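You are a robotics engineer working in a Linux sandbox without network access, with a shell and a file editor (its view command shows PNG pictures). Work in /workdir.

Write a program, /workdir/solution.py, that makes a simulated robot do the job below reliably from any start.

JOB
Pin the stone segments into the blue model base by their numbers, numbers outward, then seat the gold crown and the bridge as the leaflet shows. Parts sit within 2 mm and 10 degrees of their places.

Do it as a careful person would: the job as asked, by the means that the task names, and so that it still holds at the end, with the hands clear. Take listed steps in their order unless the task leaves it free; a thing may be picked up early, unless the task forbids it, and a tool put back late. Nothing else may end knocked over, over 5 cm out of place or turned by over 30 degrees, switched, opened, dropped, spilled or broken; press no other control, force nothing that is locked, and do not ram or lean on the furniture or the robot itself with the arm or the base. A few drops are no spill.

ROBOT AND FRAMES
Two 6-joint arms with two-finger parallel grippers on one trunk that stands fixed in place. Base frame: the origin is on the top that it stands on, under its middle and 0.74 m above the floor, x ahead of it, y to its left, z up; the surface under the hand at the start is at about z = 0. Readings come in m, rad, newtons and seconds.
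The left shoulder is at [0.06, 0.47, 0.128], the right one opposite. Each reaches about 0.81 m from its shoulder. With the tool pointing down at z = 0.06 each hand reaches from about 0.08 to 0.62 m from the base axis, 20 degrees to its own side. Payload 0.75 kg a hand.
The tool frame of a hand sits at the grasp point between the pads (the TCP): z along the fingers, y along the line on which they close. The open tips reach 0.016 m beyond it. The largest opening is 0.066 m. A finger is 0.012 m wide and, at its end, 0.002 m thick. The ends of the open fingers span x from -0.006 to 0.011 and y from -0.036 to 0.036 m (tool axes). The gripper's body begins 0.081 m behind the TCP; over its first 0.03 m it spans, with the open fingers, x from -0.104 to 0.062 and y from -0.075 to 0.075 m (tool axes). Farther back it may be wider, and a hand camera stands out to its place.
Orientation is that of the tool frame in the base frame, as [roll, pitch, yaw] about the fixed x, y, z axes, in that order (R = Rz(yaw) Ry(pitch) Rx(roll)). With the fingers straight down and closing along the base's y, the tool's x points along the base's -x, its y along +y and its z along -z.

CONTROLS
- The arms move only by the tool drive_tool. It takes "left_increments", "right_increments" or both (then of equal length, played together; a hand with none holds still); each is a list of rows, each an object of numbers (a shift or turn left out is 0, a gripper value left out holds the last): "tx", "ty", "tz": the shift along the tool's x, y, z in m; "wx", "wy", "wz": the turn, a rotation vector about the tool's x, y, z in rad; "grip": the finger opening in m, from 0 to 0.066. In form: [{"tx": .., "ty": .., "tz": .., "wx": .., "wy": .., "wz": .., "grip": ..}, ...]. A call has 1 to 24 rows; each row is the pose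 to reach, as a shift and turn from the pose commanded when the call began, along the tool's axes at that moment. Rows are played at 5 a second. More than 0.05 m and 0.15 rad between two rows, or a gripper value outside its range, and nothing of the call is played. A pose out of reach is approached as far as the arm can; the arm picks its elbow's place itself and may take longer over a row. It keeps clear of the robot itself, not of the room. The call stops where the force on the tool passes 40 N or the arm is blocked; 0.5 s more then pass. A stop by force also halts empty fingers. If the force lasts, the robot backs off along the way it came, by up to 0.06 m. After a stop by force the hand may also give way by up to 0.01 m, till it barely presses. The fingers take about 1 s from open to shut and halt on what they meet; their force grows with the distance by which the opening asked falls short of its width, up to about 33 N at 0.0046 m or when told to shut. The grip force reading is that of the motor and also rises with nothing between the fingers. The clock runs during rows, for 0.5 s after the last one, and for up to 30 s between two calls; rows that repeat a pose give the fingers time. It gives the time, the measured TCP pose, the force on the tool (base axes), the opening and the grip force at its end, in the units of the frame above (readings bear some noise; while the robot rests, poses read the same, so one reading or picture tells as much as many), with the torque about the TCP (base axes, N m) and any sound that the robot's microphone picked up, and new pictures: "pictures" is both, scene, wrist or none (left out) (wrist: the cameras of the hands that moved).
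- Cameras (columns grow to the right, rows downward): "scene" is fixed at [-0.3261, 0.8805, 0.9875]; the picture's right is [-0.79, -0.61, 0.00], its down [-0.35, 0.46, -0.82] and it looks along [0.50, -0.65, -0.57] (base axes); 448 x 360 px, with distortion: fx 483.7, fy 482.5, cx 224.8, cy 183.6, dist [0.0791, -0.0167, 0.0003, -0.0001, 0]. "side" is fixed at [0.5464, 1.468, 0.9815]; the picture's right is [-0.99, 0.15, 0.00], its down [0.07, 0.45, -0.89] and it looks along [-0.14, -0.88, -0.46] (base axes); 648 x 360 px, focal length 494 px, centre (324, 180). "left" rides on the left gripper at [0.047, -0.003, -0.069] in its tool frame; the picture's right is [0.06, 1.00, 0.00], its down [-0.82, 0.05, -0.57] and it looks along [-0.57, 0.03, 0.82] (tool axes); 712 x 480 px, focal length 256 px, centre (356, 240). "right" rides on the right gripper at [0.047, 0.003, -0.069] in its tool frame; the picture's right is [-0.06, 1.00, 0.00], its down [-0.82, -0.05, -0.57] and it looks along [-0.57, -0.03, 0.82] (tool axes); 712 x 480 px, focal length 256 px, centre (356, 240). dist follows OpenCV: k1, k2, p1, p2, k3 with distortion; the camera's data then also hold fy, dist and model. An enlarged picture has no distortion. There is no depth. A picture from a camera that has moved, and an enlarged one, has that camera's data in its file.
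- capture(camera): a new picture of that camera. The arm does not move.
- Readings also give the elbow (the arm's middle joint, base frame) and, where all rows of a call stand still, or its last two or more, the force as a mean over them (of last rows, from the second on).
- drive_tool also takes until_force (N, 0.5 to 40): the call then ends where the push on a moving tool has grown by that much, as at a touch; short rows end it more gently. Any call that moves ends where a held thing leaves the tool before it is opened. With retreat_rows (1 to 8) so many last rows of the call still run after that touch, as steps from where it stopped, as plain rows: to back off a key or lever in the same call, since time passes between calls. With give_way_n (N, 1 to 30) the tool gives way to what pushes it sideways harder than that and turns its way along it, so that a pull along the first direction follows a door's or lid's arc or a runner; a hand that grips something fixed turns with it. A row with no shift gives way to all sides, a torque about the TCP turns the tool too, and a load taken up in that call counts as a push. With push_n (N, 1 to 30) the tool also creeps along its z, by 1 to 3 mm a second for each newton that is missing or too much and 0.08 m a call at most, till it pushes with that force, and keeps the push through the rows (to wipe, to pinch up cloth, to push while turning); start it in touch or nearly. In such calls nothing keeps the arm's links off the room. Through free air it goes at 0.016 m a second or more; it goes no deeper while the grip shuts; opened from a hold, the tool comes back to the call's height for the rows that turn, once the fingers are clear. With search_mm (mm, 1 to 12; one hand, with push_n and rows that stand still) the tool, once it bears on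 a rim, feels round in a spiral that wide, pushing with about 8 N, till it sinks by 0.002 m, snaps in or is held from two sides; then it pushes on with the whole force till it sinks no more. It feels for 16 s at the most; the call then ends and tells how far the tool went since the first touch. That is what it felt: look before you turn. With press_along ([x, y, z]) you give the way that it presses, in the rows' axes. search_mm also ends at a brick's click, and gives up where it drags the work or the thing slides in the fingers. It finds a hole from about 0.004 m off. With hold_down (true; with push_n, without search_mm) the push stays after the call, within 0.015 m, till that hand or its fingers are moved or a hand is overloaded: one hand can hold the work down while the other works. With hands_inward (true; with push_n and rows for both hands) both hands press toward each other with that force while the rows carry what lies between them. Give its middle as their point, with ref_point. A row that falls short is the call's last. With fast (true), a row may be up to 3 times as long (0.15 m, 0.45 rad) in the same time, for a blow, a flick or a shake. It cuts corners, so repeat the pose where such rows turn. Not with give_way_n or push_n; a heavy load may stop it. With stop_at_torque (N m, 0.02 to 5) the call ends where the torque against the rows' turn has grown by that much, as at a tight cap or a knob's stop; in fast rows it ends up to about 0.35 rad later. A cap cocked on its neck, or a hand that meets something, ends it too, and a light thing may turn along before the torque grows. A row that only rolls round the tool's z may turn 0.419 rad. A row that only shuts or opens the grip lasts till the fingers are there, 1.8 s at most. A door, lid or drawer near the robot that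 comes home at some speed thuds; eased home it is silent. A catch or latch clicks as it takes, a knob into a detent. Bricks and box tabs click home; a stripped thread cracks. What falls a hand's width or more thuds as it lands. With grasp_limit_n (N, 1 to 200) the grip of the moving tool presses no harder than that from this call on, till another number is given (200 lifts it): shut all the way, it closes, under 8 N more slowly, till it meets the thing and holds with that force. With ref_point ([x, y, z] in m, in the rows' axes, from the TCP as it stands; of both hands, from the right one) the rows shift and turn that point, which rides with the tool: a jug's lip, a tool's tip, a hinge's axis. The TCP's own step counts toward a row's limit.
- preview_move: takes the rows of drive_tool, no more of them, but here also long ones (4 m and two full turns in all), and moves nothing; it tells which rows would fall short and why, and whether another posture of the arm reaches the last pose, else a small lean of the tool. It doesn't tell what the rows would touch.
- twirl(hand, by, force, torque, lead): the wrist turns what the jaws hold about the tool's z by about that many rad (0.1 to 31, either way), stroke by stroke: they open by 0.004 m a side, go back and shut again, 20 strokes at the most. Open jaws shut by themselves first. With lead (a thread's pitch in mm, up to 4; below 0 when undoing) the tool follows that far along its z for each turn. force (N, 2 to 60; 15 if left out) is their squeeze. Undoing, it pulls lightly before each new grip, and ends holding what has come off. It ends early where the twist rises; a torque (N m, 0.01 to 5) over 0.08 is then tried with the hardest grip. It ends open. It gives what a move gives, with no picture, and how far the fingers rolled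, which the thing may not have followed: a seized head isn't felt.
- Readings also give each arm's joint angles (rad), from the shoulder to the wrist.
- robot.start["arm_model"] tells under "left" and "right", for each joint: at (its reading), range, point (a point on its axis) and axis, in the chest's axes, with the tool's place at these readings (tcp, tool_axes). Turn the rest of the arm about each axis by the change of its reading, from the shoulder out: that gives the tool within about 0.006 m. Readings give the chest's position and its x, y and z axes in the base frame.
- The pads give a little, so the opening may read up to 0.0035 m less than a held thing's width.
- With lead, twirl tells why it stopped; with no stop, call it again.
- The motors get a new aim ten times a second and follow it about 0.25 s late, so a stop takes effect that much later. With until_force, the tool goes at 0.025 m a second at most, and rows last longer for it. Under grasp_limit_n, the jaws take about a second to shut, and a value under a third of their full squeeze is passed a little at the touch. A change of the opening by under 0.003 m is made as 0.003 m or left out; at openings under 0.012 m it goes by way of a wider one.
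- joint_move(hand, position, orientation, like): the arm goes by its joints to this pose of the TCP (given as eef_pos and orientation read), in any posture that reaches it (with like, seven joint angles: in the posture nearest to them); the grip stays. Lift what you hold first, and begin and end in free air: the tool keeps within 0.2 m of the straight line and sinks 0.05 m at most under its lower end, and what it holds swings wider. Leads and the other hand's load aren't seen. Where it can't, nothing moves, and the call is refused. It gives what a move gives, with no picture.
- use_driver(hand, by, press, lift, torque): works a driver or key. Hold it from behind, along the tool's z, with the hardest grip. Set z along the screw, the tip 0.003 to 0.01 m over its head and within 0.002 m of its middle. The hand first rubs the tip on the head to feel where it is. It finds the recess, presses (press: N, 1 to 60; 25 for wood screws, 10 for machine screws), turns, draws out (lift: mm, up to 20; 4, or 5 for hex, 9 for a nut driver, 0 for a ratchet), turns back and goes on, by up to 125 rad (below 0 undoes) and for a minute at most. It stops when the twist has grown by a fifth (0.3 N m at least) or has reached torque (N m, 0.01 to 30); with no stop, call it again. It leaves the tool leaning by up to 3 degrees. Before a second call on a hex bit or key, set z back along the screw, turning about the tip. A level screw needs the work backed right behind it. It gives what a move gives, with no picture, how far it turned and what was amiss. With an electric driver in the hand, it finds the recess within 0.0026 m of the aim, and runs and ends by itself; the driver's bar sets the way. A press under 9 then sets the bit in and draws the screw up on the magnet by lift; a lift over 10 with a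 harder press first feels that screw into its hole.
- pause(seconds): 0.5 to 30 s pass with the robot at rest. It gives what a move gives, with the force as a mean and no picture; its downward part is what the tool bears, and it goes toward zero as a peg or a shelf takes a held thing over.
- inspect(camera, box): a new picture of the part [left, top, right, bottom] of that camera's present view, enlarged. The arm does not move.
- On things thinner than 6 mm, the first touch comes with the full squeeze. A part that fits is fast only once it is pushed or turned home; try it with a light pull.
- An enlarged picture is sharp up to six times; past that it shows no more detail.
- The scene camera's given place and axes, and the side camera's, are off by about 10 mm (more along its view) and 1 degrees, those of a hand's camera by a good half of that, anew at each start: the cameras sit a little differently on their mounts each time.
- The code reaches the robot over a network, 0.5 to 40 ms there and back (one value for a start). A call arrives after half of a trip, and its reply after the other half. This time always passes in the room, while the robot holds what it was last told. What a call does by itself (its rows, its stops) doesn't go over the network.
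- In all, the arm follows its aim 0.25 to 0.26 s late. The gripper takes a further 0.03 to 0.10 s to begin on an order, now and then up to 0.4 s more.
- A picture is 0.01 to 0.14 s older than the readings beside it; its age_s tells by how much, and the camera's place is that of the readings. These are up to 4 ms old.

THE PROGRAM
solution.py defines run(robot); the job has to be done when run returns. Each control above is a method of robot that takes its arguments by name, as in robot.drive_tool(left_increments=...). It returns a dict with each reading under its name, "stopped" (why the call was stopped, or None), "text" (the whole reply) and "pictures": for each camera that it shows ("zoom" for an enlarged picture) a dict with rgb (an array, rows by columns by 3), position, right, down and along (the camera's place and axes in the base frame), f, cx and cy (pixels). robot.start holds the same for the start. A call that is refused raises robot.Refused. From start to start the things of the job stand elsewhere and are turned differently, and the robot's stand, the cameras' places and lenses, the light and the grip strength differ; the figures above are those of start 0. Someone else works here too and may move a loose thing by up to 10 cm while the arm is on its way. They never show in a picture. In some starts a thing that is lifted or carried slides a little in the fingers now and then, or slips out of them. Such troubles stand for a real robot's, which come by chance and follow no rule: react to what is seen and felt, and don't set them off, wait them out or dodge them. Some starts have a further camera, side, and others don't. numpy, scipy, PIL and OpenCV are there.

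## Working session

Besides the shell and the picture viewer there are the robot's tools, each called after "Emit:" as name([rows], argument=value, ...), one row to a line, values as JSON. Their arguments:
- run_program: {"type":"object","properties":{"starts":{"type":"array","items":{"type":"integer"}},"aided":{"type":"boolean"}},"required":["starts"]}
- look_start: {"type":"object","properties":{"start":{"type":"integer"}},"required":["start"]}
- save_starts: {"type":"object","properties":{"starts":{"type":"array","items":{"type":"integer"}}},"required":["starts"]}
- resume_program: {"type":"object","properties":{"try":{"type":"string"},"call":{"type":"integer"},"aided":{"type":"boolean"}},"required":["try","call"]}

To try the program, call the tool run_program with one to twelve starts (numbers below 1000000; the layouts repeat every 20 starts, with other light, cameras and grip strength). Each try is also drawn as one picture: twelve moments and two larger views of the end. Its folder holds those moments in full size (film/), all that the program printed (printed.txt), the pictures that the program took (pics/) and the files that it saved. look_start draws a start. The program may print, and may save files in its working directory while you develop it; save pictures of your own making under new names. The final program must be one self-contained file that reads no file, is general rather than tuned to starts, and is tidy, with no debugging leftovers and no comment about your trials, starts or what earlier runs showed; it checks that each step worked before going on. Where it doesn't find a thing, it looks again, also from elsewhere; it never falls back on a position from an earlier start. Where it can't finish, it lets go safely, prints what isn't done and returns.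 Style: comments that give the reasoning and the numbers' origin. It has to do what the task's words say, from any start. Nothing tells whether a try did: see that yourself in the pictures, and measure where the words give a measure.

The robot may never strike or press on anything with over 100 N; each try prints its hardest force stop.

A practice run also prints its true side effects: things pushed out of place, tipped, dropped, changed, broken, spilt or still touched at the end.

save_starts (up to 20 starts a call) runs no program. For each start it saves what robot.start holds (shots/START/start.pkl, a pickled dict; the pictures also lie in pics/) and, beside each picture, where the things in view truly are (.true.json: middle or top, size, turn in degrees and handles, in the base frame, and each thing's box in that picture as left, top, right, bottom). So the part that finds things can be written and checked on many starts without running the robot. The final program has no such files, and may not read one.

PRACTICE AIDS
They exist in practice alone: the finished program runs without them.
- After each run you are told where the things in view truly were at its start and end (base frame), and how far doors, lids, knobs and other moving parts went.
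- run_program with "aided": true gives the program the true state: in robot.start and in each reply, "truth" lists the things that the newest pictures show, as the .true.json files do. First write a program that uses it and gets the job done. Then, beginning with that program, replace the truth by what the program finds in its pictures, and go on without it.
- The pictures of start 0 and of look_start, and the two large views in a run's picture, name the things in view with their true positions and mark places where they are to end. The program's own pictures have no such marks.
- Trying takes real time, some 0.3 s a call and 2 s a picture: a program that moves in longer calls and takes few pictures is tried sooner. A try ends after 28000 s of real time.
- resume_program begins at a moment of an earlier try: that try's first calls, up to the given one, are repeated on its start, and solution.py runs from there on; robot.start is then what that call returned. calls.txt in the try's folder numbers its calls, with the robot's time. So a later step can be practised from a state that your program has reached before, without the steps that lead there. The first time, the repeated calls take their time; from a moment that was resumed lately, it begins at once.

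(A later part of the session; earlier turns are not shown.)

```bash
cd /workdir/dev; cat src/a_header.py src/b_geometry.py src/c_solids.py src/d_models.py
```

```text
"""Builds the dental die model with the right arm and its hand camera."""
from dataclasses import dataclass, field
from functools import lru_cache
from itertools import product

import cv2
import numpy as np
from scipy.optimize import least_squares
from scipy.spatial import ConvexHull
from scipy.spatial.transform import Rotation

MM = 0.001
DEG = np.pi / 180


# ---------------------------------------------------------------------------
# Poses (4 x 4 matrices; most helpers also take stacks of them)
# ---------------------------------------------------------------------------

def shift(x, y, z):
    pose = np.eye(4)
    pose[:3, 3] = x, y, z
    return pose


def turn(axis, angle):
    """The turn about the axis 'x', 'y' or 'z' by one angle or by an array of them."""
    angle = np.asarray(angle, float)
    i, j = {"x": (1, 2), "y": (2, 0), "z": (0, 1)}[axis]
    pose = np.tile(np.eye(4), angle.shape + (1, 1))
    pose[..., i, i] = pose[..., j, j] = np.cos(angle)
    pose[..., j, i] = np.sin(angle)
    pose[..., i, j] = -np.sin(angle)
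    return pose


def inverse(pose):
    back = np.array(pose)
    back[..., :3, :3] = np.swapaxes(pose[..., :3, :3], -1, -2)
    back[..., :3, 3] = -np.einsum("...ij,...j->...i", back[..., :3, :3], pose[..., :3, 3])
    return back


def carry(pose, points):
    """Points, given in the axes of a pose (or of each in a stack), in the outer axes."""
    points = np.asarray(points, float)
    if points.ndim == 1:
        return pose[..., :3, :3] @ points + pose[..., :3, 3]
    return points @ np.swapaxes(pose[..., :3, :3], -1, -2) + pose[..., None, :3, 3]


def nudged(pose, step):
    """The pose shifted by step[:3] and turned about its own origin by step[3:], in the outer axes."""
    moved = np.array(pose)
    moved[..., :3, :3] = Rotation.from_rotvec(step[3:]).as_matrix() @ pose[..., :3, :3]
    moved[..., :3, 3] += step[:3]
    return moved


def step_between(start, end):
    """The step with which nudged() leads from start to end."""
    spin = Rotation.from_matrix(end[..., :3, :3] @ np.swapaxes(start[..., :3, :3], -1, -2))
    return np.concatenate([end[..., :3, 3] - start[..., :3, 3], spin.as_rotvec()], -1)


def gap_between(one, other):
    """The distance and the angle between two poses."""
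    step = step_between(one, other)
    return np.linalg.norm(step[..., :3], axis=-1), np.linalg.norm(step[..., 3:], axis=-1)


def unit(vectors):
    return vectors / np.maximum(np.linalg.norm(vectors, axis=-1, keepdims=True), 1e-12)


def heading(pose):
    """The angle of a pose's x axis about the vertical."""
    return np.arctan2(pose[..., 1, 0], pose[..., 0, 0])


# ---------------------------------------------------------------------------
# The right arm's kinematics (lengths and ranges as in robot.start["arm_model"])
# ---------------------------------------------------------------------------

SHOULDER = np.array([0.06, -0.47, 0.128])
UPPER_ARM, ELBOW_OFFSET, FOREARM, HAND = 0.3, 0.06, 0.3, 0.2
# The joints' ranges, less a margin. The wrist stays bent by 0.3 rad, off its singular pose.
JOINT_LOW = np.array([-1.2, -1.7, 0.36, -1.9, 0.30, -2.97])
JOINT_HIGH = np.array([2.3, 1.16, 2.95, 1.9, 2.14, 2.97])
FINGERS_DOWN = turn("y", np.pi)


def link_poses(joints):
    """The poses of the upper arm's rear corner, the elbow, the wrist and the tool."""
    q = np.moveaxis(np.asarray(joints, float), -1, 0)
    corner = shift(*SHOULDER) @ turn("z", q[0]) @ turn("y", q[1]) @ shift(0, 0, UPPER_ARM)
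    elbow = corner @ shift(ELBOW_OFFSET, 0, 0) @ turn("y", q[2])
    wrist = elbow @ shift(0, 0, FOREARM) @ turn("z", q[3]) @ turn("y", q[4])
    return corner, elbow, wrist, wrist @ turn("z", q[5]) @ shift(0, 0, HAND)


def joints_for(tool):
    """The joint angles, elbow up, for a tool pose; NaN where it is out of reach."""
    wrist = tool[..., :3, 3] - HAND * tool[..., :3, 2] - SHOULDER
    out, up = np.hypot(wrist[..., 0], wrist[..., 1]), wrist[..., 2]
    upper, slant = np.hypot(UPPER_ARM, ELBOW_OFFSET), np.arctan2(ELBOW_OFFSET, UPPER_ARM)
    cosine = (out ** 2 + up ** 2 - upper ** 2 - FOREARM ** 2) / (2 * upper * FOREARM)
    bend = np.arccos(np.where(abs(cosine) <= 1, cosine, np.nan))
    waist = np.arctan2(wrist[..., 1], wrist[..., 0])
    lean = np.arctan2(out, up) - np.arctan2(FOREARM * np.sin(bend), upper + FOREARM * np.cos(bend))
    rest = inverse(turn("z", waist) @ turn("y", lean + bend)) @ tool
    return np.stack([waist, lean - slant, bend + slant,
                     np.arctan2(rest[..., 1, 2], rest[..., 0, 2]),
                     np.arccos(np.clip(rest[..., 2, 2], -1, 1)),
                     np.arctan2(rest[..., 2, 1], -rest[..., 2, 0])], -1)


# ---------------------------------------------------------------------------
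# Solid models: what the camera's edges are matched with
# ---------------------------------------------------------------------------

class Loft:
    """A solid skinned over rings of corners (rings x corners x 3, in mm).

    Faces that meet at more than `crease` show an edge; else only the outline shows.
    `trust` weighs its edges in a fit: low where the model is only a likeness.
    """

    def __init__(self, rings, paint, crease=20 * DEG, trust=1.0, spacing=0.7):
        rings = np.asarray(rings, float) * MM
        self.paint, self.trust = paint, trust
        self.corners = rings.reshape(-1, 3)
        hull = ConvexHull(self.corners)
        self.outer_corners = self.corners[hull.vertices]
        self.planes = np.unique(hull.equations.round(6), axis=0)

        beside = np.roll(rings, -1, axis=1)
        sides = unit(np.cross(beside[1:] - rings[:-1], rings[1:] - beside[:-1]))
        caps = unit(np.cross(rings, beside).sum(1))
        faces = np.concatenate([np.broadcast_to(-caps[0], (1,) + sides.shape[1:]), sides,
                                np.broadcast_to(caps[-1], (1,) + sides.shape[1:])])
        faces = faces * np.sign(caps[0] @ (rings[-1] - rings[0]).mean(0))
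        pairs = [(rings, beside, faces[:-1], faces[1:]),
                 (rings[:-1], rings[1:], np.roll(faces[1:-1], 1, axis=1), faces[1:-1])]
        start, end, one, other = (np.concatenate([p[i].reshape(-1, 3) for p in pairs]) for i in range(4))
        sharp = (one * other).sum(1) < np.cos(crease)
        self.samples = edge_samples(start, end, one, other, sharp, spacing * MM)


def edge_samples(start, end, one, other, sharp, spacing):
    """Rows of point, direction, the two faces' normals and sharpness, evenly along edges."""
    counts = np.maximum(np.round(np.linalg.norm(end - start, axis=1) / spacing), 1).astype(int)
    edge = np.repeat(np.arange(len(start)), counts)
    along = np.concatenate([(np.arange(n) + 0.5) / n for n in counts])[:, None]
    points = start[edge] + along * (end - start)[edge]
    return np.column_stack([points, unit(end - start)[edge], one[edge], other[edge], sharp[edge]])


class Shape:
    """A rigid thing: lofts, and outlines (mm) that are cut into its upper faces."""

    def __init__(self, lofts, outlines=()):
        self.lofts = lofts
        blocks = [loft.samples for loft in lofts]
        for outline in np.asarray(outlines, float) * MM:
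            up = np.tile([0.0, 0.0, 1.0], (len(outline), 1))
            blocks.append(edge_samples(outline, np.roll(outline, -1, axis=0), up, up, np.ones(len(up)), 0.7 * MM))
        samples = np.concatenate(blocks)
        self.points, self.directions, self.one, self.other = np.split(samples[:, :12], 4, axis=1)
        self.sharp = samples[:, 12] > 0
        self.owner = np.concatenate([np.full(len(b), i if i < len(lofts) else 0) for i, b in enumerate(blocks)])
        self.trust = np.array([loft.trust for loft in lofts])[self.owner]
        corners = np.concatenate([loft.outer_corners for loft in lofts])
        self.hull = ConvexHull(corners)
        self.corners = corners[self.hull.vertices]
        self.middle = (corners.min(0) + corners.max(0)) / 2
        self.radius = np.linalg.norm(corners - self.middle, axis=1).max()

    def shown_edges(self, eye):
        """The samples that show from a point in its own axes, and the way across each edge."""
        sight = eye - self.points
        front_one, front_other = (self.one * sight).sum(1) > 0, (self.other * sight).sum(1) > 0
        shown = np.flatnonzero((front_one != front_other) | (self.sharp & front_one))
        for index, loft in enumerate(self.lofts):
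            shown = shown[(self.owner[shown] == index) | ~hidden_by(loft, eye, self.points[shown], -0.05 * MM)]
        across = np.where(self.sharp[shown, None], np.cross(self.directions[shown], sight[shown]),
                          self.one[shown] + self.other[shown])
        return shown, unit(across)


def hidden_by(loft, eye, points, margin):
    """Which points the loft's hull, grown by a margin, hides from the eye."""
    at_eye = loft.planes[:, :3] @ eye + loft.planes[:, 3] - margin
    rate = (points - eye) @ loft.planes[:, :3].T
    crossing = -at_eye / np.where(rate == 0, 1e-12, rate)
    enters = np.where(rate < 0, crossing, 0).max(1)
    return enters < np.where(rate >= 0, crossing, 1).min(1).clip(max=1)


def rectangle(length, width, z):
    return [(length / 2 * i, width / 2 * j, z) for i, j in ((1, 1), (-1, 1), (-1, -1), (1, -1))]


def rounded(length, width, corner, z):
    """A ring like a rectangle with its corners cut."""
    half = [(length / 2, width / 2 - corner), (length / 2 - corner, width / 2),
            (corner - length / 2, width / 2), (-length / 2, width / 2 - corner)]
    return [(side * x, side * y, z) for side in (1, -1) for x, y in half]


def box(x, y, z, paint="black", spacing=8.0):
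    """The box that spans the ranges x, y and z (mm)."""
    return Loft([[(x[i], y[j], level) for i, j in ((1, 1), (0, 1), (0, 0), (1, 0))] for level in z], paint, spacing=spacing)


def circle(radius, z, x=0.0, y=0.0, corners=12):
    """A ring of corners that encloses a circle."""
    angles = np.arange(corners) * 2 * np.pi / corners
    radius = radius / np.cos(np.pi / corners)
    return np.column_stack([x + radius * np.cos(angles), y + radius * np.sin(angles), np.full(corners, z)])


@dataclass(eq=False)
class Thing:
    """A shape in its place, and how far the arm is to stay from it."""
    shape: Shape
    pose: np.ndarray
    margin: float = 3 * MM

    @property
    def middle(self):
        return carry(self.pose, self.shape.middle)

    def distances(self, points, reach):
        """How far points lie outside of it (a little less by its corners), up to `reach`."""
        found = np.full(len(points), reach)
        near = np.flatnonzero(((points - self.middle) ** 2).sum(1) < (self.shape.radius + reach) ** 2)
        if len(near):
            local = carry(inverse(self.pose), points[near])
            for loft in self.shape.lofts:
                found[near] = np.minimum(found[near], (local @ loft.planes[:, :3].T + loft.planes[:, 3]).max(1))
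        return found


def clearances(points, things, reach=15 * MM):
    """The room (up to `reach`) between each point and the nearest thing, beyond that thing's margin."""
    flat = points.reshape(-1, 3)
    low, high, found = flat.min(0), flat.max(0), np.full(len(flat), reach)
    for thing in things:
        if np.linalg.norm(thing.middle - np.clip(thing.middle, low, high)) < thing.shape.radius + reach + thing.margin:
            found = np.minimum(found, thing.distances(flat, reach + thing.margin) - thing.margin)
    return found.reshape(points.shape[:-1])


BASE_TOP = 30 * MM
SLOT_SIZE = (3.3, 7.54)
# The middle (mm) of each of the base's slots 1 to 9, and the way outward there (degrees).
SLOT_PLACES = [(-26.87, 18.13, -175.9), (-25.63, 7.94, -169.3), (-20.51, -7.27, -152.9),
               (-7.88, -19.97, -111.9), (6.93, -20.33, -70.9), (18.27, -11.12, -33.6),
               (23.21, -1.04, -19.8), (25.54, 7.52, -11.1), (26.84, 17.72, -4.3)]
# A segment's axes: the origin where the pin leaves the stone, y outward, z up to the teeth.
SLOTS = {number: shift(x * MM, y * MM, 0) @ turn("z", (angle - 90) * DEG)
         for number, (x, y, angle) in enumerate(SLOT_PLACES, 1)}
HALF_OUTLINE = [(11.11, -39.26), (29.25, -29.19), (44.39, -1.93), (44.39, 30.32), (37.35, 35.39)]
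BASE_OUTLINE = HALF_OUTLINE + [(-x, y) for x, y in reversed(HALF_OUTLINE)]


def slot_outline(pose):
    return carry(pose, np.array(rectangle(*SLOT_SIZE, 0)) * MM) / MM


BLUE_BLOCK = Shape([Loft([[(x, y, z) for x, y in BASE_OUTLINE] for z in (-14, 0)], "blue", spacing=1.5)])
BASE_FACE = Shape([Loft([[(x, y, z) for x, y in BASE_OUTLINE] for z in (-0.05, 0)], "blue", spacing=1.5)],
                  [slot_outline(pose) for pose in SLOTS.values()])
# With the dark disc under it, as high as the studs on that.
BASE = Shape(BLUE_BLOCK.lofts + [Loft([circle(58, z, corners=16) for z in (-30, -7)], "dark", spacing=50)])

RACK_TOP, RACK_PITCH = 18 * MM, 34 * MM


class Rack(Shape):
    """A white bar with a row of slots; its origin is the middle of its top."""

    def __init__(self, count):
        self.length = count * RACK_PITCH + 4 * MM
        self.slots = [shift((i - (count - 1) / 2) * RACK_PITCH, 0, 0) for i in range(count)]
        super().__init__([Loft([rounded(self.length / MM, 40, 3, z) for z in (-RACK_TOP / MM, 0)], "white",
                               crease=50 * DEG, spacing=1.5)], [slot_outline(pose) for pose in self.slots])


RACKS = [Rack(4), Rack(5)]
STAND_TOP = 10 * MM
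```

```bash
cd /workdir/dev; cat src/d_parts.py src/d_robot_model.py src/e_vision.py
```

```text
# ---------------------------------------------------------------------------
# The parts (mm and degrees), fitted to close pictures of each from several sides
# ---------------------------------------------------------------------------

# Half of the stone's cross-section, as (y, z): under teeth, under a stump, and in the gap.
PROFILE = [(8.1, 0.0), (8.1, 11.05), (5.35, 17.0)]
DIE_PROFILE = [(8.1, 0.0), (8.1, 11.1), (5.3, 16.2)]
GAP_PROFILE = [(8.1, 0.0), (8.1, 11.1), (3.6, 15.4)]
# The pin's sections: thickness, width and z.
PIN = [(2.8, 6.9, 0.0), (2.8, 6.9, -7.0), (1.2, 4.1, -11.05)]
# Kinds of tooth: half length, half width, height, how square each side view is, and the plan.
TEETH = {"molar": (4.5, 5.1, 6.7, 5.8, 4.8, 3.5), "premolar": (3.1, 4.3, 6.85, 4.7, 4.5, 2.6),
         "canine": (3.45, 3.7, 8.1, 2.85, 1.4, 2.25), "central": (3.65, 3.1, 7.9, 8.0, 0.9, 2.85),
         "lateral": (2.8, 3.1, 7.9, 7.5, 0.9, 2.8)}
# The stumps' sections: length, width and z.
STUMPS = {"large": [(5.55, 6.3, 16.2), (3.95, 4.7, 20.35)], "small": [(4.15, 5.15, 16.2), (2.7, 3.8, 20.3)]}
# Each segment's two cut faces (x, y and turn), and what stands on it (kind, x, y and turn).
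CUTS = {1: ((-4.4, -0.05, 2.4), (4.45, 0.0, -1.4)), 2: ((-4.8, -0.15, 4.6), (4.85, -0.15, -4.3)),
        3: ((-10.05, -1.4, 19.8), (10.3, -1.1, -11.5)), 4: ((-6.95, -1.2, 20.7), (7.0, -1.2, -20.4)),
        5: ((-6.95, -1.25, 20.9), (7.0, -1.2, -20.1)), 6: ((-6.8, -0.75, 10.4), (6.8, -0.75, -15.6)),
        7: ((-3.4, -0.1, 4.4), (3.45, -0.1, -3.9)), 8: ((-4.4, -0.1, 3.2), (4.45, -0.15, -5.0)),
        9: ((-4.85, -0.05, 1.8), (4.85, -0.1, -2.9))}
TOPS = {1: [("molar", 0.0, 0.0, 0.0)], 2: [("large", 0.0, 0.0, 0.0)],
        3: [("premolar", 7.35, -0.55, -8.0), ("premolar", 0.45, -0.1, -1.0), ("canine", -6.85, -0.7, 11.0)],
        4: [("lateral", 4.2, -0.45, -12.0), ("central", -3.35, -0.3, 10.0)],
        5: [("central", 3.35, -0.3, -10.0), ("lateral", -4.2, -0.45, 12.0)],
        6: [("canine", 3.55, -0.15, -6.0), ("premolar", -3.75, -0.3, 6.0)],
        7: [("small", 0.0, 0.0, 0.0)], 8: [], 9: [("large", 0.0, 0.0, 0.0)]}
# The crown and the bridge's three teeth: sections (half length, half width, z) from the rim up.
MOLAR_CAP = [(4.55, 4.8, 0.0), (4.95, 5.35, 3.5), (4.8, 5.1, 5.65), (4.35, 4.4, 7.2), (2.7, 2.8, 7.9)]
CAPS = {2: MOLAR_CAP, 9: MOLAR_CAP,
        7: [(3.15, 3.95, 0.0), (3.35, 4.45, 3.6), (3.3, 4.15, 5.65), (2.9, 3.6, 7.1), (1.8, 3.0, 7.9)],
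        8: [(4.2, 4.75, 0.0), (4.55, 5.35, 3.5), (4.5, 5.0, 5.75), (4.0, 4.35, 7.3), (2.5, 2.7, 7.9)]}
# The stand: its plate's length, width and thickness, how high the posts reach, their
# lengths and widths, and where (x, y and turn) the crown and the bridge sit.
PLATE = (100.5, 40.1, 9.7, 22.0)
POSTS = {2: (8.0, 8.75), 7: (6.1, 7.8), 9: (8.0, 8.75)}
SEATS = {"crown": (28.2, 0.0, 0.0), "bridge": (-20.2, 0.0, 0.0)}


def placed(rings, x, y, angle):
    return carry(shift(x, y, 0) @ turn("z", angle * DEG), np.reshape(rings, (-1, 3))).reshape(np.shape(rings))


def oval(length, width, squareness, z):
    angles = (np.arange(16) + 0.5) * np.pi / 8
    ring = np.column_stack([np.cos(angles), np.sin(angles)])
    ring /= (abs(ring) ** squareness).sum(1, keepdims=True) ** (1 / squareness)
    return np.column_stack([ring * (length, width), np.full(16, z)])


def stone_body(profile, cuts):
    """The cross-section, swept in an arc from one cut face through the pin's axis to the other."""
    ring = [(0, y, z) for y, z in profile] + [(0, -y, z) for y, z in reversed(profile)]
    arc = np.polyfit((-1, 0, 1), (cuts[0], (0, 0, 0), cuts[1]), 2)
    return Loft([placed(ring, *np.polyval(arc, along)) for along in np.linspace(-1, 1, 5)], "stone")


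def top_piece(kind, x, y, angle):
    if kind in STUMPS:
        return Loft(placed([rounded(length, width, 0.5, z) for length, width, z in STUMPS[kind]], x, y, angle),
                    "red", crease=60 * DEG, trust=0.7)
    length, width, height, square_x, square_y, plan = TEETH[kind]
    rings = [oval(length * np.sqrt(1 - (0.98 * share) ** square_x), width * np.sqrt(1 - (0.98 * share) ** square_y),
                  plan, PROFILE[2][1] + share * height) for share in (0, 0.3, 0.55, 0.75, 0.9, 1)]
    return Loft(placed(rings, x, y, angle), "stone", crease=np.pi, trust=0.4, spacing=1.2)


def segment_shape(number):
    return Shape([stone_body(GAP_PROFILE if number == 8 else DIE_PROFILE if number in (2, 7, 9) else PROFILE, CUTS[number]),
                  Loft([rectangle(*section) for section in PIN], "brass", crease=15 * DEG)] +
                 [top_piece(*top) for top in TOPS[number]])


# Each cap covers the segments with these numbers, and has the axes of the middle one.
COVERS = {"crown": (2,), "bridge": (7, 8, 9)}


def over_segment(name, number, rings):
    """Rings that are given over a segment, in the axes of the cap that covers it."""
    covered = COVERS[name]
    pose = inverse(SLOTS[covered[len(covered) // 2]]) @ SLOTS[number]
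    return placed(rings, *pose[:2, 3] / MM, heading(pose) / DEG)


def cap_shape(name):
    return Shape([Loft(over_segment(name, number, [oval(length, width, 3.2, z) for length, width, z in CAPS[number]]),
                       "gold" if name == "crown" else "white", crease=np.pi) for number in COVERS[name]])


def stand_shape():
    length, width, top, post_top = PLATE
    posts = [placed(over_segment(name, number, [rectangle(*POSTS[number], z) for z in (top, post_top)]), *SEATS[name])
             for name in COVERS for number in COVERS[name] if number in POSTS]
    return Shape([Loft([rounded(length, width, 2.5, z) for z in (1, top)], "dark", crease=50 * DEG, spacing=1.5)] +
                 [Loft(rings, "black") for rings in posts])


SEGMENTS = {number: segment_shape(number) for number in CUTS}
PARTS = {**SEGMENTS, **{name: cap_shape(name) for name in COVERS}}
STAND = stand_shape()
ON_STAND = {name: shift(x * MM, y * MM, PLATE[3] * MM) @ turn("z", angle * DEG) for name, (x, y, angle) in SEATS.items()}
ON_BASE = {**SLOTS, "crown": SLOTS[2] @ shift(0, 0, DIE_PROFILE[2][1] * MM), "bridge": SLOTS[8] @ shift(0, 0, DIE_PROFILE[2][1] * MM)}

# The numbers on the outer faces, in squares of half a millimetre, centred 5.6 mm above the foot.
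DIGIT_ROWS = """
    ....++.... ...+##+... ...+##+... .....+++.. .++#####+. ....+++... .########. ...+##+... ...+##+...
    ..+###+... .+######+. ..######+. ....+###.. .#######+. ..+#####.. .########. .+######+. .+######..
    .#####+... .###..###. .###..###. ....####.. .##+...... .+##+.##+. ......+##. .###..###. .###.+##+.
    .#..##+... .##...+##. .##...+##. ...+#+##.. .##+...... .##+...+.. ......##+. .##+..+##. .##...+##.
    ....##+... ......+##. ......+##. ...##.##.. .##++++... .##....... .....+##.. .##+..+##. .##...+##.
    ....##+... ......##+. ....+###.. ..##..##.. .#######.. .##+####.. .....##... ..######.. .##+..+##.
    ....##+... ....+###.. ....###+.. .+#+..##.. .###++###. .###++###. ....##+... ..+#####.. .###++###.
    ....##+... ...+###... .....+###. .##...##.. .++...+##. .##+..+##. ...+##.... .##+..+##. ..####+##.
    ....##+... ..+##+.... .......##. +##+####++ .......##+ .##....##. ...###.... +##....##+ ...++..##.
    ....##+... .+##+..... .+#....##+ ########## .++....##+ .##+..+##. ...##+.... +##....##+ ..+...+##.
    ....##+... .###...... .###..+##. ......##+. .##+..###. .###..###. ...##..... .##+..+##. .###.+##+.
    .########. +########+ .+######+. ......##.. .+######+. ..######+. ..+##..... .+######+. .+######..
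    .++++++++. .########. ..++##++.. ......##.. ..++##+... ...+##+... ..+++..... ...+##+... ...+#++...
""".split()
DIGITS = {number: np.array([[".+#".index(mark) for mark in row] for row in DIGIT_ROWS[number - 1::9]], np.float32)
          for number in SEGMENTS}


# ---------------------------------------------------------------------------
# The robot's own shapes (mm), measured in the hand cameras' pictures
# ---------------------------------------------------------------------------

WIDE_OPEN = 66 * MM
FINGER_TIP = np.array([3.8, 0, 15.3]) * MM      # the middle of the tips' edge, in the tool's axes
# Sections of a finger: z, least and greatest x, inner and outer face beyond half the opening.
FINGER_SECTIONS = [(15.3, -1.26, 8.86, 0.0, 1.56), (-12, -10.8, 14.3, 2.9, 13.6),
                   (-54, -30, 32, 5.0, 28), (-75, -30, 32, 5.0, 28)]
HAND_BODY = [box((-25, 25), (-76, 76), (-105, -75)),        # the fingers' rail
             box((47, 69), (-10, 14), (-89, -67)),          # the camera
             box((-110, -25), (-23, 23), (-150, -103)),     # the housing opposite
             box((-35, 45), (-35, 35), (-200, -105))]       # the gripper's motor


def finger_rings(opening, side, sections):
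    return [[(x, side * (opening / MM / 2 + y), z) for x, y in ((low, inner), (high, inner), (high, outer), (low, outer))]
            for z, low, high, inner, outer in sections]


@lru_cache(maxsize=None)
def fingers(opening):
    """The fingers' ends, whose outline shows where the camera sits."""
    shape = Shape([Loft(finger_rings(opening, side, FINGER_SECTIONS[:2]), "black", crease=np.pi, spacing=1.0)
                   for side in (-1, 1)])
    # Where the model is cut off, the real fingers go on.
    shape.trust = shape.trust * (shape.points[:, 2] > (FINGER_SECTIONS[1][0] + 0.5) * MM)
    return shape


@lru_cache(maxsize=None)
def hand_shape(opening):
    return Shape([Loft(finger_rings(opening, side, FINGER_SECTIONS[:3]), "black", spacing=50) for side in (-1, 1)])


@lru_cache(maxsize=None)
def hand_points(opening):
    """Points all over the hand, closest together at the fingertips."""
    levels = [15.3, 13, 10, 7, 4, 0, -4, -8, -12, -18, -25, -33, -42, -54, -66]
    table = np.array(FINGER_SECTIONS[::-1])
    sections = np.column_stack([np.interp(levels, table[:, 0], column) for column in table.T])
    rings = np.concatenate([finger_rings(opening, side, sections) for side in (-1, 1)]) * MM
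    between = (rings + np.roll(rings, 1, axis=1)) / 2
    return np.concatenate([rings.reshape(-1, 3), between.reshape(-1, 3)] +
                          [part for loft in HAND_BODY for part in (loft.corners, loft.samples[:, :3])])


def allowance(points):
    """How much of the usual margin each point of the hand may use up: the tips are placed most exactly."""
    return 2.3 * MM * np.clip(1 - (FINGER_TIP[2] - points[:, 2]) / (50 * MM), 0, 1)


LINK_RADIUS = 45 * MM
FOOT_RADIUS = 108 * MM
# The margins are those from which preview_move lets the hand pass.
OWN_PARTS = [
    Thing(Shape([Loft([circle(FOOT_RADIUS / MM - 3, z, corners=16) for z in (0, 22)], "black", spacing=50)]),
          shift(*SHOULDER[:2], 0), 7 * MM),
    Thing(Shape([Loft([circle(60, 0), circle(55, 175)], "black", spacing=50)]), shift(*SHOULDER[:2], 0), 22 * MM),
    Thing(Shape([Loft([circle(46, 0), circle(46, 45)], "black", spacing=50),
                 Loft([circle(36, 45), circle(32, 110), circle(32, 600, x=-150)], "black", spacing=50)]),
          np.eye(4), 4 * MM)]


# ---------------------------------------------------------------------------
# Pictures, and fitting a model's edges to them
# ---------------------------------------------------------------------------

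class Picture:
    """A picture of the hand camera and the camera's pose (x right, y down, z along)."""

    def __init__(self, data, pose):
        self.raw = data["rgb"]
        self.rgb = cv2.GaussianBlur(data["rgb"].astype(np.float32), (0, 0), 0.8)
        self.size = np.array(self.rgb.shape[1::-1])
        self.f, self.centre = data["f"], np.array([data["cx"], data["cy"]]) - 0.5
        self.pose = pose

    @property
    def eye(self):
        return self.pose[:3, 3]

    def pixels(self, points):
        local = (points - self.eye) @ self.pose[:3, :3]
        return self.centre + self.f * local[..., :2] / np.maximum(local[..., 2:], 1e-3)

    def rays(self, pixels):
        flat = (np.asarray(pixels, float) - self.centre) / self.f
        return np.concatenate([flat, np.ones_like(flat[..., :1])], -1) @ self.pose[:3, :3].T

    def at_height(self, pixels, height):
        rays = self.rays(pixels)
        return self.eye + rays * (height - self.eye[2]) / np.minimum(rays[..., 2:], -1e-3)

    def scale_at(self, point):
        """Pixels per metre at a point."""
        return self.f / ((point - self.eye) @ self.pose[:3, 2])

    def holds(self, pixels, border=0):
        return ((pixels >= border) & (pixels <= self.size - 1 - border)).all(-1)


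def sample(image, pixels):
    pixels = pixels.astype(np.float32)
    return cv2.remap(image, pixels[..., 0], pixels[..., 1], cv2.INTER_LINEAR, borderMode=cv2.BORDER_REPLICATE)


def spread(distance, angle):
    """A pose's covariance from standard deviations (each one number, or one per axis)."""
    return np.diag(np.concatenate([np.broadcast_to(distance, 3), np.broadcast_to(angle, 3)]) ** 2)


@dataclass
class Fit:
    """A pose with its covariance; `match` is the share of the model's edges that were found."""
    pose: np.ndarray
    cov: np.ndarray
    match: float = 0.0
    count: int = 0


def hidden(picture, points, blockers):
    """Which points lie behind, or within half a millimetre of, any of some Things."""
    behind = np.zeros(len(points), bool)
    for blocker in blockers:
        back = inverse(blocker.pose)
        for loft in blocker.shape.lofts:
            behind |= hidden_by(loft, carry(back, picture.eye), carry(back, points), 0.5 * MM)
    return behind


class EdgeSearch:
    """The colour steps in a picture across the edges that a shape shows in a pose."""

    def __init__(self, picture, shape, pose, blockers):
        shown, across = shape.shown_edges(carry(inverse(pose), picture.eye))
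        points = carry(pose, shape.points[shown])
        keep = picture.holds(picture.pixels(points), 3) & ~hidden(picture, points, blockers)
        self.picture, self.shown = picture, shown[keep]
        self.local, self.trust = shape.points[self.shown], shape.trust[self.shown]
        self.pixels = picture.pixels(points[keep])
        sight = unit(points[keep] - picture.eye)
        across = across[keep] @ pose[:3, :3].T
        across -= sight * (across * sight).sum(1, keepdims=True)
        self.normals = unit((across @ picture.pose[:3, :3])[:, :2])

    def scan(self, reach):
        """Finds the steps within so many pixels of each sample."""
        steps = np.arange(-reach - 2, reach + 3.0)
        line = self.pixels[:, None] + steps[:, None] * self.normals[:, None]
        along = (self.normals[:, ::-1] * (1, -1))[:, None]
        colour = sum(sample(self.picture.rgb, line + k * along) for k in (-2, 0, 2)) / 3
        slope = np.linalg.norm(colour[:, 2:] - colour[:, :-2], axis=2)
        before, here, after = slope[:, :-2], slope[:, 1:-1], slope[:, 2:]
        # A step counts in full from about a tenth of the brightness on; 2 grey levels are grain.
        contrast = np.maximum(here - 2, 0) / (colour[:, 2:-2].mean(2) + 15)
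        self.strength = np.where((here >= before) & (here > after), contrast / (contrast + 0.08), 0)
        self.offsets = steps[2:-2] + np.clip(0.5 * (before - after) / np.minimum(before - 2 * here + after, -1e-6), -1, 1)

    def motion(self, pose):
        """How far each sample lies across its edge in a pose, and the Jacobian of that."""
        picture = self.picture
        points = carry(pose, self.local)
        pixels = picture.pixels(points)
        depth = (points - picture.eye) @ picture.pose[:3, 2]
        inward = -(self.normals * (pixels - picture.centre)).sum(1)
        pull = np.column_stack([picture.f * self.normals, inward]) / depth[:, None] @ picture.pose[:3, :3].T
        return ((pixels - self.pixels) * self.normals).sum(1), np.hstack([pull, np.cross(points - pose[:3, 3], pull)])

    def nearest(self, moved, width):
        """For each sample, the way to the best step about so many pixels off, and its weight."""
        miss = self.offsets - moved[:, None]
        worth = self.strength * np.exp(-0.5 * (miss / width) ** 2)
        best = worth.argmax(1)
        rows = np.arange(len(best))
        return miss[rows, best], worth[rows, best]

    def best_slide(self, reach):
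        """The shift in the picture that lays the most samples on steps."""
        blur = max(1.0, reach / 12)
        worth = cv2.GaussianBlur(self.strength.astype(np.float32), (0, 0), blur, sigmaY=0.01)
        grid = np.arange(-reach, reach + 0.1, blur)
        slides = np.array([s for s in product(grid, grid) if np.hypot(*s) <= reach])
        column = np.round(slides @ self.normals.T).astype(int) + reach
        total = worth[np.arange(len(worth)), column] @ self.trust
        return slides[np.argmax(total * np.exp(-0.15 * (slides ** 2).sum(1) / reach ** 2))]


def fit_edges(picture, shape, prior, blockers=(), start=None, width=None):
    """The likeliest pose of a shape, given a prior Fit and the edges in a picture.

    Blockers are the Things that may stand in front of it. The search begins at `start`
    and so many pixels wide, if these are given; else as the prior tells.
    """
    pose = prior.pose if start is None else start
    knowledge = np.linalg.inv(prior.cov)
    scale = picture.scale_at(pose[:3, 3])
    # Edges are found to half a pixel, and the models hold to about 0.08 mm.
    noise = np.hypot(0.5, 0.08 * MM * scale)
    cov = prior.cov
    for _ in range(3):
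        search = EdgeSearch(picture, shape, pose, blockers)
        if len(search.shown) < 12:
            return Fit(prior.pose, prior.cov)
        moved, jacobian = search.motion(pose)
        if width is None:
            doubt = np.sqrt(np.einsum("ni,ij,nj->n", jacobian, cov, jacobian)).mean()
            width = np.clip(doubt, 2 * noise, 30)
            if start is None and doubt > 3 * noise:
                reach = int(min(3 * doubt, 90))
                search.scan(reach)
                slide = picture.pose[:3, :2] @ search.best_slide(reach) / scale
                pose = nudged(pose, np.r_[slide, 0, 0, 0])
                width = max(0.35 * width, 2 * noise)
                continue
        search.scan(int(3 * width + 2))
        for _ in range(7):
            moved, jacobian = search.motion(pose)
            miss, worth = search.nearest(moved, width)
            # Neighbouring samples share their errors, so a whole outline counts as about 40.
            weight = worth * search.trust / np.hypot(noise, 0.3 * width) ** 2 * min(0.3, 80 / len(miss))
            cov = np.linalg.inv(knowledge + jacobian.T @ (weight[:, None] * jacobian))
            pose = nudged(pose, cov @ (jacobian.T @ (weight * miss) + knowledge @ step_between(pose, prior.pose)))
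            width = max(0.8 * width, 1.5 * noise)
    worth = search.nearest(search.motion(pose)[0], 1.5 * noise)[1]
    return Fit(pose, cov, np.average(np.minimum(worth / 0.4, 1), weights=search.trust), len(worth))
```

```bash
cd /workdir/dev; cat src/f_colours.py src/g_arm.py src/h_room.py src/i_calibration.py
```

```text
# ---------------------------------------------------------------------------
# Colours, told apart by their tint against the table's, which cancels the light's cast
# ---------------------------------------------------------------------------

def tints(rgb):
    """The logarithms of red over green and of blue over green."""
    logs = np.log(rgb + 4)
    return np.stack([logs[..., 0] - logs[..., 1], logs[..., 2] - logs[..., 1]], -1)


def outline_mask(picture, points, grow=0):
    """The pixels within the convex outline of points."""
    mask = np.zeros(picture.size[::-1], np.uint8)
    outline = cv2.convexHull(np.clip(picture.pixels(points) * 8, -1e5, 1e5).round().astype(np.int32))
    cv2.fillConvexPoly(mask, outline, 1, shift=3)
    if grow:
        cv2.polylines(mask, [outline], True, 1, int(2 * grow), shift=3)
    return mask > 0


def regions(mask, least=1):
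    """The pixels (column, row) of each connected region of a mask, the largest first."""
    count, labels, stats, _ = cv2.connectedComponentsWithStats(mask.astype(np.uint8))
    found = []
    for label in sorted(range(1, count), key=lambda i: -stats[i, 4]):
        left, top, width, height, area = stats[label]
        if area >= least:
            found.append(np.argwhere(labels[top:top + height, left:left + width] == label)[:, ::-1] + (left, top))
    return found


def all_pixels(picture):
    return np.stack(np.meshgrid(*map(np.arange, picture.size)), -1)


def opened(mask, size=3):
    return cv2.morphologyEx(mask.astype(np.uint8), cv2.MORPH_OPEN, np.ones((size, size), np.uint8)) > 0


def hand_mask(picture):
    """The pixels that the fingers cover, with a wide rim."""
    mask = np.zeros(picture.size[::-1], bool)
    for loft in hand_shape(round(picture.opening, 3)).lofts:
        mask |= outline_mask(picture, carry(picture.hand, loft.corners), 3 * MM * picture.f / 0.1)
    return mask


def table_tint(picture):
    """The middle tint of the table, which fills most of the ground in front of the robot."""
    ground = picture.at_height(all_pixels(picture), 0)
    near = (abs(ground[..., :2] - (0.25, -0.25)) < (0.13, 0.25)).all(-1) & ~hand_mask(picture)
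    return np.median(tints(picture.rgb[near]), axis=0)


class Colours:
    """A picture's pixels by kind.

    Against the table, grey and white are tinted about (0.12, 0.05), the stone (0.35, -0.38),
    brass (0.25, -0.65), gold (0.3, -1.1), the stumps (0.9, 0) and the base (-0.15, 0.25).
    """

    def __init__(self, picture, tint):
        self.picture = picture
        red, blue = self.red, self.blueness = np.moveaxis(tints(picture.rgb) - tint, -1, 0)
        self.free = ~hand_mask(picture)
        self.bright = picture.rgb.max(2)
        greenish = self.free & (np.hypot(red + 0.03, blue + 0.01) < 0.095)
        self.level = np.percentile(self.bright[greenish], 70) if greenish.sum() > 500 else np.median(self.bright)
        self.table = greenish & (self.bright > 0.3 * self.level)
        self.warm = (red - blue > 0.36) & (self.bright > 0.15 * self.level)
        self.blue = self.free & (blue - red > 0.25) & (red < -0.03) & (self.bright > 0.3 * self.level)
        grey = self.free & ~self.table & (np.hypot(red - 0.13, blue - 0.03) < 0.17)
        self.pale = grey & (self.bright > 0.85 * self.level)
        self.dark = grey & ~self.pale


# ---------------------------------------------------------------------------
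# The arm: calibrated readings, and moves that allow for the joints' friction
# ---------------------------------------------------------------------------

class Trouble(Exception):
    """A step has not worked; the caller looks again and plans anew."""


class NoWay(Trouble):
    """No clear way was found; the arm has not moved."""


def read_tool(reply, hand="right"):
    pose = shift(*reply[hand + "_eef_pos"])
    pose[:3, :3] = Rotation.from_euler("xyz", reply[hand + "_orientation"]).as_matrix()
    return pose


def as_rows(poses, grip):
    """Rows for drive_tool from poses in the axes of the pose commanded so far."""
    return [dict(zip(("tx", "ty", "tz", "wx", "wy", "wz"), step.tolist()), grip=float(grip))
            for step in step_between(np.eye(4), poses)]


def read_camera(data):
    pose = shift(*data["position"])
    pose[:3, :3] = Rotation.from_matrix(np.column_stack([data["right"], data["down"], data["along"]])).as_matrix()
    return pose


def straight(start, end, spacing=4 * MM):
    """Poses on the straight way from start to end, both included."""
    step = step_between(start, end)
    count = int(max(np.linalg.norm(step[:3]) / spacing, np.linalg.norm(step[3:]) / 0.05)) + 2
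    return np.array([nudged(start, share * step) for share in np.linspace(0, 1, count)])


def park_left_arm(robot):
    """Takes the idle left hand, level as it is, out of the right arm's half of the table."""
    here = read_tool(robot.start, "left")
    if here[1, 3] < 0.35:
        goal = shift(0.3 - here[0, 3], 0.4 - here[1, 3], 0.02) @ here
        robot.drive_tool(left_increments=as_rows(inverse(here) @ straight(here, goal, 0.035)[1:], WIDE_OPEN))


class Arm:
    # A joint moves only when its aim leads it by so much (rad): backward in the first row,
    # forward in the second. These were read in small steps to and fro, and are adapted on the way.
    LEADS = np.array([[-3.0, -18.0, -6.5, -2.5, -6.0, -3.5], [3.0, 11.0, 6.5, 2.5, 5.0, 3.5]]) * 1e-3
    # The shoulder's leads change with the arm's reach beyond 0.3 m, in rad per metre.
    LEADS_BY_REACH = np.array([[0, -0.07, 0, 0, 0, 0], [0, -0.02, 0, 0, 0, 0]])
    # Every step of a joint scatters by about this much, so smaller ones are not worth making.
    LEAST_STEP = np.array([0.8, 1.0, 1.0, 1.2, 1.2, 2.0]) * 1e-3

    def __init__(self, robot):
        self.robot = robot
        self.offsets = np.zeros(6)
        self.note(robot.start)
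        self.lens = robot.start["pictures"]["right"]
        self.given_camera = self.camera = inverse(read_tool(robot.start)) @ read_camera(self.lens)
        self.grip = WIDE_OPEN
        self.learnt = np.zeros((2, 6))
        self.aim = self.reading + self.leads(self.reading).mean(0)

    def leads(self, joints):
        _, _, wrist, tool = link_poses(joints)
        reach = np.linalg.norm((0.7 * wrist + 0.3 * tool)[..., :2, 3] - SHOULDER[:2], axis=-1)
        return self.LEADS + self.learnt + self.LEADS_BY_REACH * (reach - 0.3)[..., None, None]

    def note(self, reply):
        self.reply = reply
        self.reading = joints_for(read_tool(reply))
        self.opening = reply["right_gripper_width"]

    @property
    def joints(self):
        return self.reading + self.offsets

    @property
    def pose(self):
        return link_poses(self.joints)[3]

    def camera_pose(self, reading):
        return link_poses(reading + self.offsets)[3] @ self.camera

    def send(self, aims, **options):
        """Plays joint aims as rows; returns why the robot stopped, if it did."""
        for first in range(0, len(aims), 24):
            poses = inverse(link_poses(self.aim)[3]) @ link_poses(aims[first:first + 24])[3]
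            self.note(self.robot.drive_tool(right_increments=as_rows(poses, self.grip), **options))
            self.aim = aims[first:first + 24][-1]
            # A row that falls short ends the call without a stop, far from the last aim.
            short = not (abs(self.aim - self.reading) < 0.07).all()
            if self.reply["stopped"] or short:
                print("DEV", np.round(self.aim, 2), np.round(self.reading, 2), [l for l in self.reply["text"].split("\n") if not l.startswith(("left_", "right_", "chest", "time"))])
                self.aim = self.reading + self.leads(self.reading).mean(0)
                return self.reply["stopped"] or "a row fell short"
        return None

    def rows_along(self, aims, pace):
        """Aims on the way through the given ones, at most `pace` metres (and 0.13 rad) apart."""
        aims = np.vstack([self.aim, aims])
        fine = np.concatenate([np.linspace(a, b, 2 + int(abs(b - a).max() / 0.01))[1:] for a, b in zip(aims, aims[1:])])
        fine = np.vstack([self.aim, fine])
        poses = link_poses(fine)[3]
        distance, angle = gap_between(poses[:-1], poses[1:])
        progress = np.r_[0, np.cumsum(np.maximum(distance / pace, angle / 0.13) + 1e-9)]
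        marks = np.linspace(0, progress[-1], int(progress[-1]) + 2)[1:]
        return np.column_stack([np.interp(marks, progress, column) for column in fine.T])

    def follow(self, path, pace=0.04, learn=True):
        """Moves through true joint angles, with aims that lead the joints as friction needs."""
        goals = np.vstack([self.reading, np.asarray(path) - self.offsets])
        steps = np.diff(goals, axis=0)
        # The first aim only takes up the slack, so that all joints then start together.
        ways = (np.sign(steps) * (abs(steps) > 1e-4) * (np.ptp(goals, axis=0) > self.LEAST_STEP))[[0, *range(len(steps))]]
        leads = self.leads(goals)
        aims = goals + leads.mean(1) + ways * (leads[:, 1] - leads.mean(1))
        # The joints get time to arrive; the last row then eases off, lest they creep on.
        stopped = self.send(np.vstack([self.rows_along(aims, pace), aims[-1], aims[-1], goals[-1] + leads[-1].mean(0)]))
        if learn and not stopped:
            change = (0.4 * (goals[-1] - self.reading) * abs(ways[-1])).clip(-0.006, 0.006)
            # A part of it holds for the other way too: the middle between the leads drifts.
            self.learnt += change * np.where(ways[-1] == np.array([[-1], [1]]), 1.0, 0.7)
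        return stopped

    def slide(self, goal, pace=0.012, learn=True):
        """Moves the hand straight to a pose nearby."""
        path = joints_for(straight(self.pose, goal, 0.015)[1:])
        if not np.isfinite(path).all() or abs(path - self.joints).max() > 0.9:
            raise Trouble("the pose is out of reach")
        stopped = self.follow(path, pace, learn)
        if stopped:
            raise Trouble(stopped)

    def settle(self, goal, frame, tolerance, tries=8):
        """Corrects the pose until a frame that rides on the hand is within a tolerance on each of its axes."""
        for _ in range(tries):
            if (abs((inverse(goal @ frame) @ self.pose @ frame)[:3, 3]) < tolerance).all():
                return True
            self.slide(goal)
        return False

    def has_lost_load(self):
        """Whether the fingers, told to shut, have met (the thinnest part is 7 mm thick)."""
        return self.grip == 0 and self.opening < 3.5 * MM

    def set_grip(self, opening, **options):
        self.grip = opening
        self.send(np.array([self.aim, self.aim]), **options)

    def look(self, points=None):
        """A new picture, enlarged (six times at most) to what holds the given points."""
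        if points is None:
            data = self.robot.capture(camera="right")["pictures"]["right"]
        else:
            whole = Picture(self.lens, self.camera_pose(self.reading))
            pixels = whole.pixels(np.asarray(points))
            half = np.clip((np.ptp(pixels, axis=0) / whole.size).max() / 2, 1 / 12, 1 / 2) * whole.size
            middle = np.clip((pixels.min(0) + pixels.max(0)) / 2, half, whole.size - half)
            frame = np.r_[middle - half, middle + half].round().astype(int).tolist()
            data = self.robot.inspect(camera="right", box=frame)["pictures"]["zoom"]
        picture = Picture(data, self.camera_pose(self.reading))
        picture.reading, picture.opening, picture.hand = self.reading, self.opening, self.pose
        return picture


# ---------------------------------------------------------------------------
# Moving about without touching anything
# ---------------------------------------------------------------------------

def orientations(yaws, pitches, rolls):
    """Every orientation of a hand that points down, turned and leant by the given angles."""
    yaw, pitch, roll = np.array(list(product(yaws, pitches, rolls))).T
    return turn("z", yaw) @ turn("y", pitch) @ turn("x", roll) @ FINGERS_DOWN


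TABLE_MARGIN = 3 * MM


def within_limits(joints):
    return ((joints > JOINT_LOW) & (joints < JOINT_HIGH)).all(-1)


def bearing(point):
    """The direction in which a point lies from the shoulder."""
    return np.arctan2(point[1] - SHOULDER[1], point[0] - SHOULDER[0])


class Mover:
    """Plans and makes the arm's free moves among the things of a Scene."""

    CRUISE_HEIGHT = 62 * MM     # a finished model is 55 mm tall, and nothing loose is taller

    def __init__(self, arm, scene):
        self.arm, self.scene = arm, scene
        self.load = np.zeros((0, 3))            # the corners of what the hand holds, in its axes
        self.refused = np.zeros((0, 6))         # postures that the robot would not take
        self.random = np.random.default_rng(0)

    def possible(self, joints):
        """Which postures keep the joints in range and the links off the wall."""
        links = np.stack([pose[..., 1, 3] for pose in link_poses(joints)[:3]])
        fresh = (abs(joints[..., None, :] - self.refused).max(-1) > 0.15).all(-1)
        return within_limits(joints) & (links.min(0) > self.scene.wall + LINK_RADIUS) & fresh

    def room(self, joints, opening=None, ignore=(), loaded=True):
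        """The least room (m) that the hand and its load have in any of these postures."""
        joints = np.atleast_2d(joints)
        if not self.possible(joints).all():
            return -1.0
        corner, _, _, tool = link_poses(joints)
        local = self.points(opening, loaded)
        points = carry(tool, local)
        along = (corner[:, :3, 3] - SHOULDER)[:, None] / UPPER_ARM
        beside = points - SHOULDER - along * ((points - SHOULDER) * along).sum(-1, keepdims=True).clip(0, UPPER_ARM)
        things = [thing for thing in OWN_PARTS + self.scene.things if thing not in ignore]
        near = np.minimum(clearances(points, things), points[..., 2] - TABLE_MARGIN) + allowance(local)
        return min(near.min(), points[..., 1].min() - self.scene.wall - 8 * MM,
                   np.linalg.norm(beside, axis=-1).min() - LINK_RADIUS - 10 * MM)

    def points(self, opening=None, loaded=True):
        hand = hand_points(round(self.arm.opening if opening is None else opening, 3))
        return np.vstack([hand, self.load]) if loaded else hand

    def lowest(self, pose):
        return (pose[..., 2, :3] @ self.points().T + pose[..., 2, 3:]).min()

    def ascent(self, pose, extra):
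        """The postures straight up from a pose to above the cruising height, as far as they are possible."""
        top = shift(0, 0, extra + max(self.CRUISE_HEIGHT - self.lowest(pose), 0)) @ pose
        path = joints_for(straight(pose, top, 0.01))
        return path[np.r_[True, self.possible(path[1:]).cumprod() > 0]]

    def ways_to(self, goal):
        """Paths of joint angles: up, across and down, ever higher and farther round."""
        ends = {extra: [self.ascent(pose, extra) for pose in (self.arm.pose, goal)] for extra in (0, 0.025, 0.06, 0.11)}
        plain = [(extra, pull, 0) for extra in ends for pull in (0, 0.5, 1)]
        for extra, pull, scatter in plain + [(extra, self.random.uniform(), 0.4) for extra in 40 * list(ends)]:
            up, down = ends[extra]
            across = np.linspace(up[-1], down[-1], 4)
            across[1:3, 1:5] += pull * (HUB_JOINTS - across[1:3])[:, 1:5]
            across[1:3] += scatter * self.random.normal(size=(2, 6))
            across = np.vstack([np.linspace(a, b, 2 + int(abs(b - a).max() / 0.06))[1:] for a, b in zip(across, across[1:])])
            floor = min(self.lowest(link_poses(path[-1])[3]) for path in (up, down))
            if self.possible(across).all() and self.lowest(link_poses(across)[3]) > min(floor, self.CRUISE_HEIGHT) - 4 * MM:
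                path = np.vstack([up, across, down[::-1]])
                yield path[1:][abs(np.diff(path, axis=0)).max(1) > 1e-6]

    def travel(self, goal):
        """Takes the hand to a pose by a way that has room, or no less room than its ends."""
        arm = self.arm
        ends = min(self.room(joints) for joints in (arm.joints, joints_for(goal)))
        needed = np.clip(ends - 1.5 * MM, -3 * MM, 8 * MM)
        for path in self.ways_to(goal):
            # The first few postures only lead away from where the hand is already.
            onward = path[min(2, len(path) - 1):]
            if self.room(onward[::5]) >= needed and self.room(onward) >= needed:
                stopped = arm.follow(path)
                if stopped and not arm.has_lost_load():
                    self.refused = np.vstack([self.refused[-20:], path[-1]])
                if stopped:
                    raise Trouble(stopped)
                return
        raise NoWay("there is no clear way")

    def viewpoints(self, point, sight, distance):
        """Hand poses from which the camera sees a point, as nearly as may be along `sight`."""
        arm = self.arm
        poses = orientations(bearing(point) + np.linspace(-2.9, 2.9, 25), np.arange(-0.9, 0.8, 0.15), (-0.45, 0, 0.45))
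        # The point may show anywhere from straight ahead of the camera to between the open fingers.
        aside, farther = np.array(list(product((0.1, 0.3, 0.5), (0, 0.02, 0.05, 0.09)))).T
        lines = np.column_stack([-np.sin(aside), 0 * aside, np.cos(aside)])
        places = arm.camera[:3, 3] + lines * (distance + farther)[:, None]
        poses = np.repeat(poses[:, None], len(lines), 1)
        poses[..., :3, 3] = point - np.einsum("nmij,mj->nmi", poses[..., :3, :3], places)
        sights = np.einsum("nmij,mj->nmi", poses[..., :3, :3], lines)
        joints = joints_for(poses)
        cost = (np.arccos(np.clip(sights @ unit(np.asarray(sight, float)), -1, 1)) + 5 * farther
                + 0.05 * abs(joints - arm.joints).sum(-1) + 0.15 * (1 + poses[..., 2, 2]))
        usable = self.possible(joints)
        for pose in poses[usable][np.argsort(cost[usable])[:1500]]:
            if self.lowest(pose) > 22 * MM and self.room(joints_for(pose)) > 8 * MM:
                yield pose

    def look_from(self, point, sight, distance, subjects=()):
        """Moves the camera to see a point, with nothing but the subjects in between."""
        others = [thing for thing in self.scene.things + OWN_PARTS
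                  if thing not in subjects and thing.distances(point[None], 1.0)[0] > 0]
        failures = 0
        for pose in self.viewpoints(point, sight, distance):
            line = np.linspace(point, (pose @ self.arm.camera)[:3, 3], 40)[3:]
            if all(thing.distances(line, 10 * MM).min() > 3 * MM for thing in others):
                try:
                    return self.travel(pose)
                except NoWay:
                    failures += 1
                    if failures > 4:
                        break
        raise NoWay("there is no place to look from")


def sight_line(azimuth, slant):
    """The direction of a look toward an azimuth, `slant` off straight down."""
    return np.array([np.cos(azimuth) * np.sin(slant), np.sin(azimuth) * np.sin(slant), -np.cos(slant)])


HUB_JOINTS = joints_for(shift(0.3, -0.27, 0.17) @ turn("z", 0.7) @ FINGERS_DOWN)


# ---------------------------------------------------------------------------
# Calibration: where the camera and the fingers truly are
# ---------------------------------------------------------------------------

def whitened(step, cov):
    return np.linalg.solve(np.linalg.cholesky(cov), step)


def seen_from(pose, fit):
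    """A fit in the axes of a pose."""
    back = inverse(pose)
    spin = np.kron(np.eye(2), back[:3, :3])
    return Fit(back @ fit.pose, spin @ fit.cov @ spin.T, fit.match, fit.count)


def calibrate(arm, finger_views, base_views, base):
    """Finds the joints' offsets, the camera's mount and the base's pose.

    The views are Fits in the camera's axes, those of the base with the joints' readings.
    Constant offsets explain the readings' errors to about 0.3 mm and 0.15 degrees.
    Returns the base's pose and each view's misfit.
    """
    def unpack(x):
        return np.r_[0, x[:5]], nudged(arm.given_camera, x[5:11]), shift(*x[11:13], BASE_TOP) @ turn("z", x[13])

    def misfits(x):
        offsets, camera, place = unpack(x)
        # The stated errors: joints some degrees in all, the camera about 6 mm and 0.6 degrees.
        rows = [x[:5] / (2 * DEG), x[5:8] / (5 * MM), x[8:11] / (0.5 * DEG)]
        rows += [whitened(step_between(inverse(camera), fit.pose), fit.cov + spread(0.15 * MM, 0.1 * DEG))
                 for fit in finger_views]
        rows += [whitened(step_between(inverse(link_poses(reading + offsets)[3] @ camera) @ place, fit.pose),
                          fit.cov + spread(0.3 * MM, 0.15 * DEG)) for reading, fit in base_views]
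        return np.concatenate(rows)

    guess = np.r_[arm.offsets[1:], step_between(arm.given_camera, arm.camera), base[:2, 3], heading(base)]
    found = least_squares(misfits, guess, x_scale=0.003, loss="soft_l1", f_scale=2.0)
    arm.offsets, arm.camera, base = unpack(found.x)
    return base, np.linalg.norm(found.fun[11 + 6 * len(finger_views):].reshape(-1, 6), axis=1)


def find_fingers(arm):
    """The hand's pose in the camera's axes, from the fingers' outline; None if it is not clear."""
    shape = fingers(round(arm.opening, 4))
    tips = shape.corners[shape.corners[:, 2] > 0]
    picture = arm.look(carry(arm.pose, np.concatenate([tips + (x, y, 0) for x, y in product((-0.032, 0.018), (-0.025, 0.025))])))
    picture.pose = arm.camera
    dark = (picture.rgb.max(2) < 0.45 * np.percentile(picture.rgb.max(2), 70)).astype(np.float32)
    # The camera may sit a centimetre off, so the search starts where the fingers cover most that is dark.
    starts = [shift(x, y, z) for x, y in product(np.arange(-16, 16.1, 1.6) * MM, repeat=2) for z in (-5 * MM, 0, 5 * MM)]
    rim = EdgeSearch(picture, shape, np.eye(4), ())
    inward = -rim.normals * 1.2 * MM * picture.scale_at(FINGER_TIP)
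    pixels = np.array([picture.pixels(carry(start, rim.local)) for start in starts])
    cover = (sample(dark, pixels + inward) - sample(dark, pixels - inward)) @ rim.trust
    start = starts[np.argmax(cover)]
    fit = fit_edges(picture, shape, Fit(start, spread((2 * MM, 1.5 * MM, 4 * MM), 0.5 * DEG)))
    fit = fit_edges(picture, shape, Fit(fit.pose, spread(6 * MM, 2 * DEG)), start=fit.pose, width=3)
    return seen_from(picture.pose, fit) if fit.match > 0.75 else None
```

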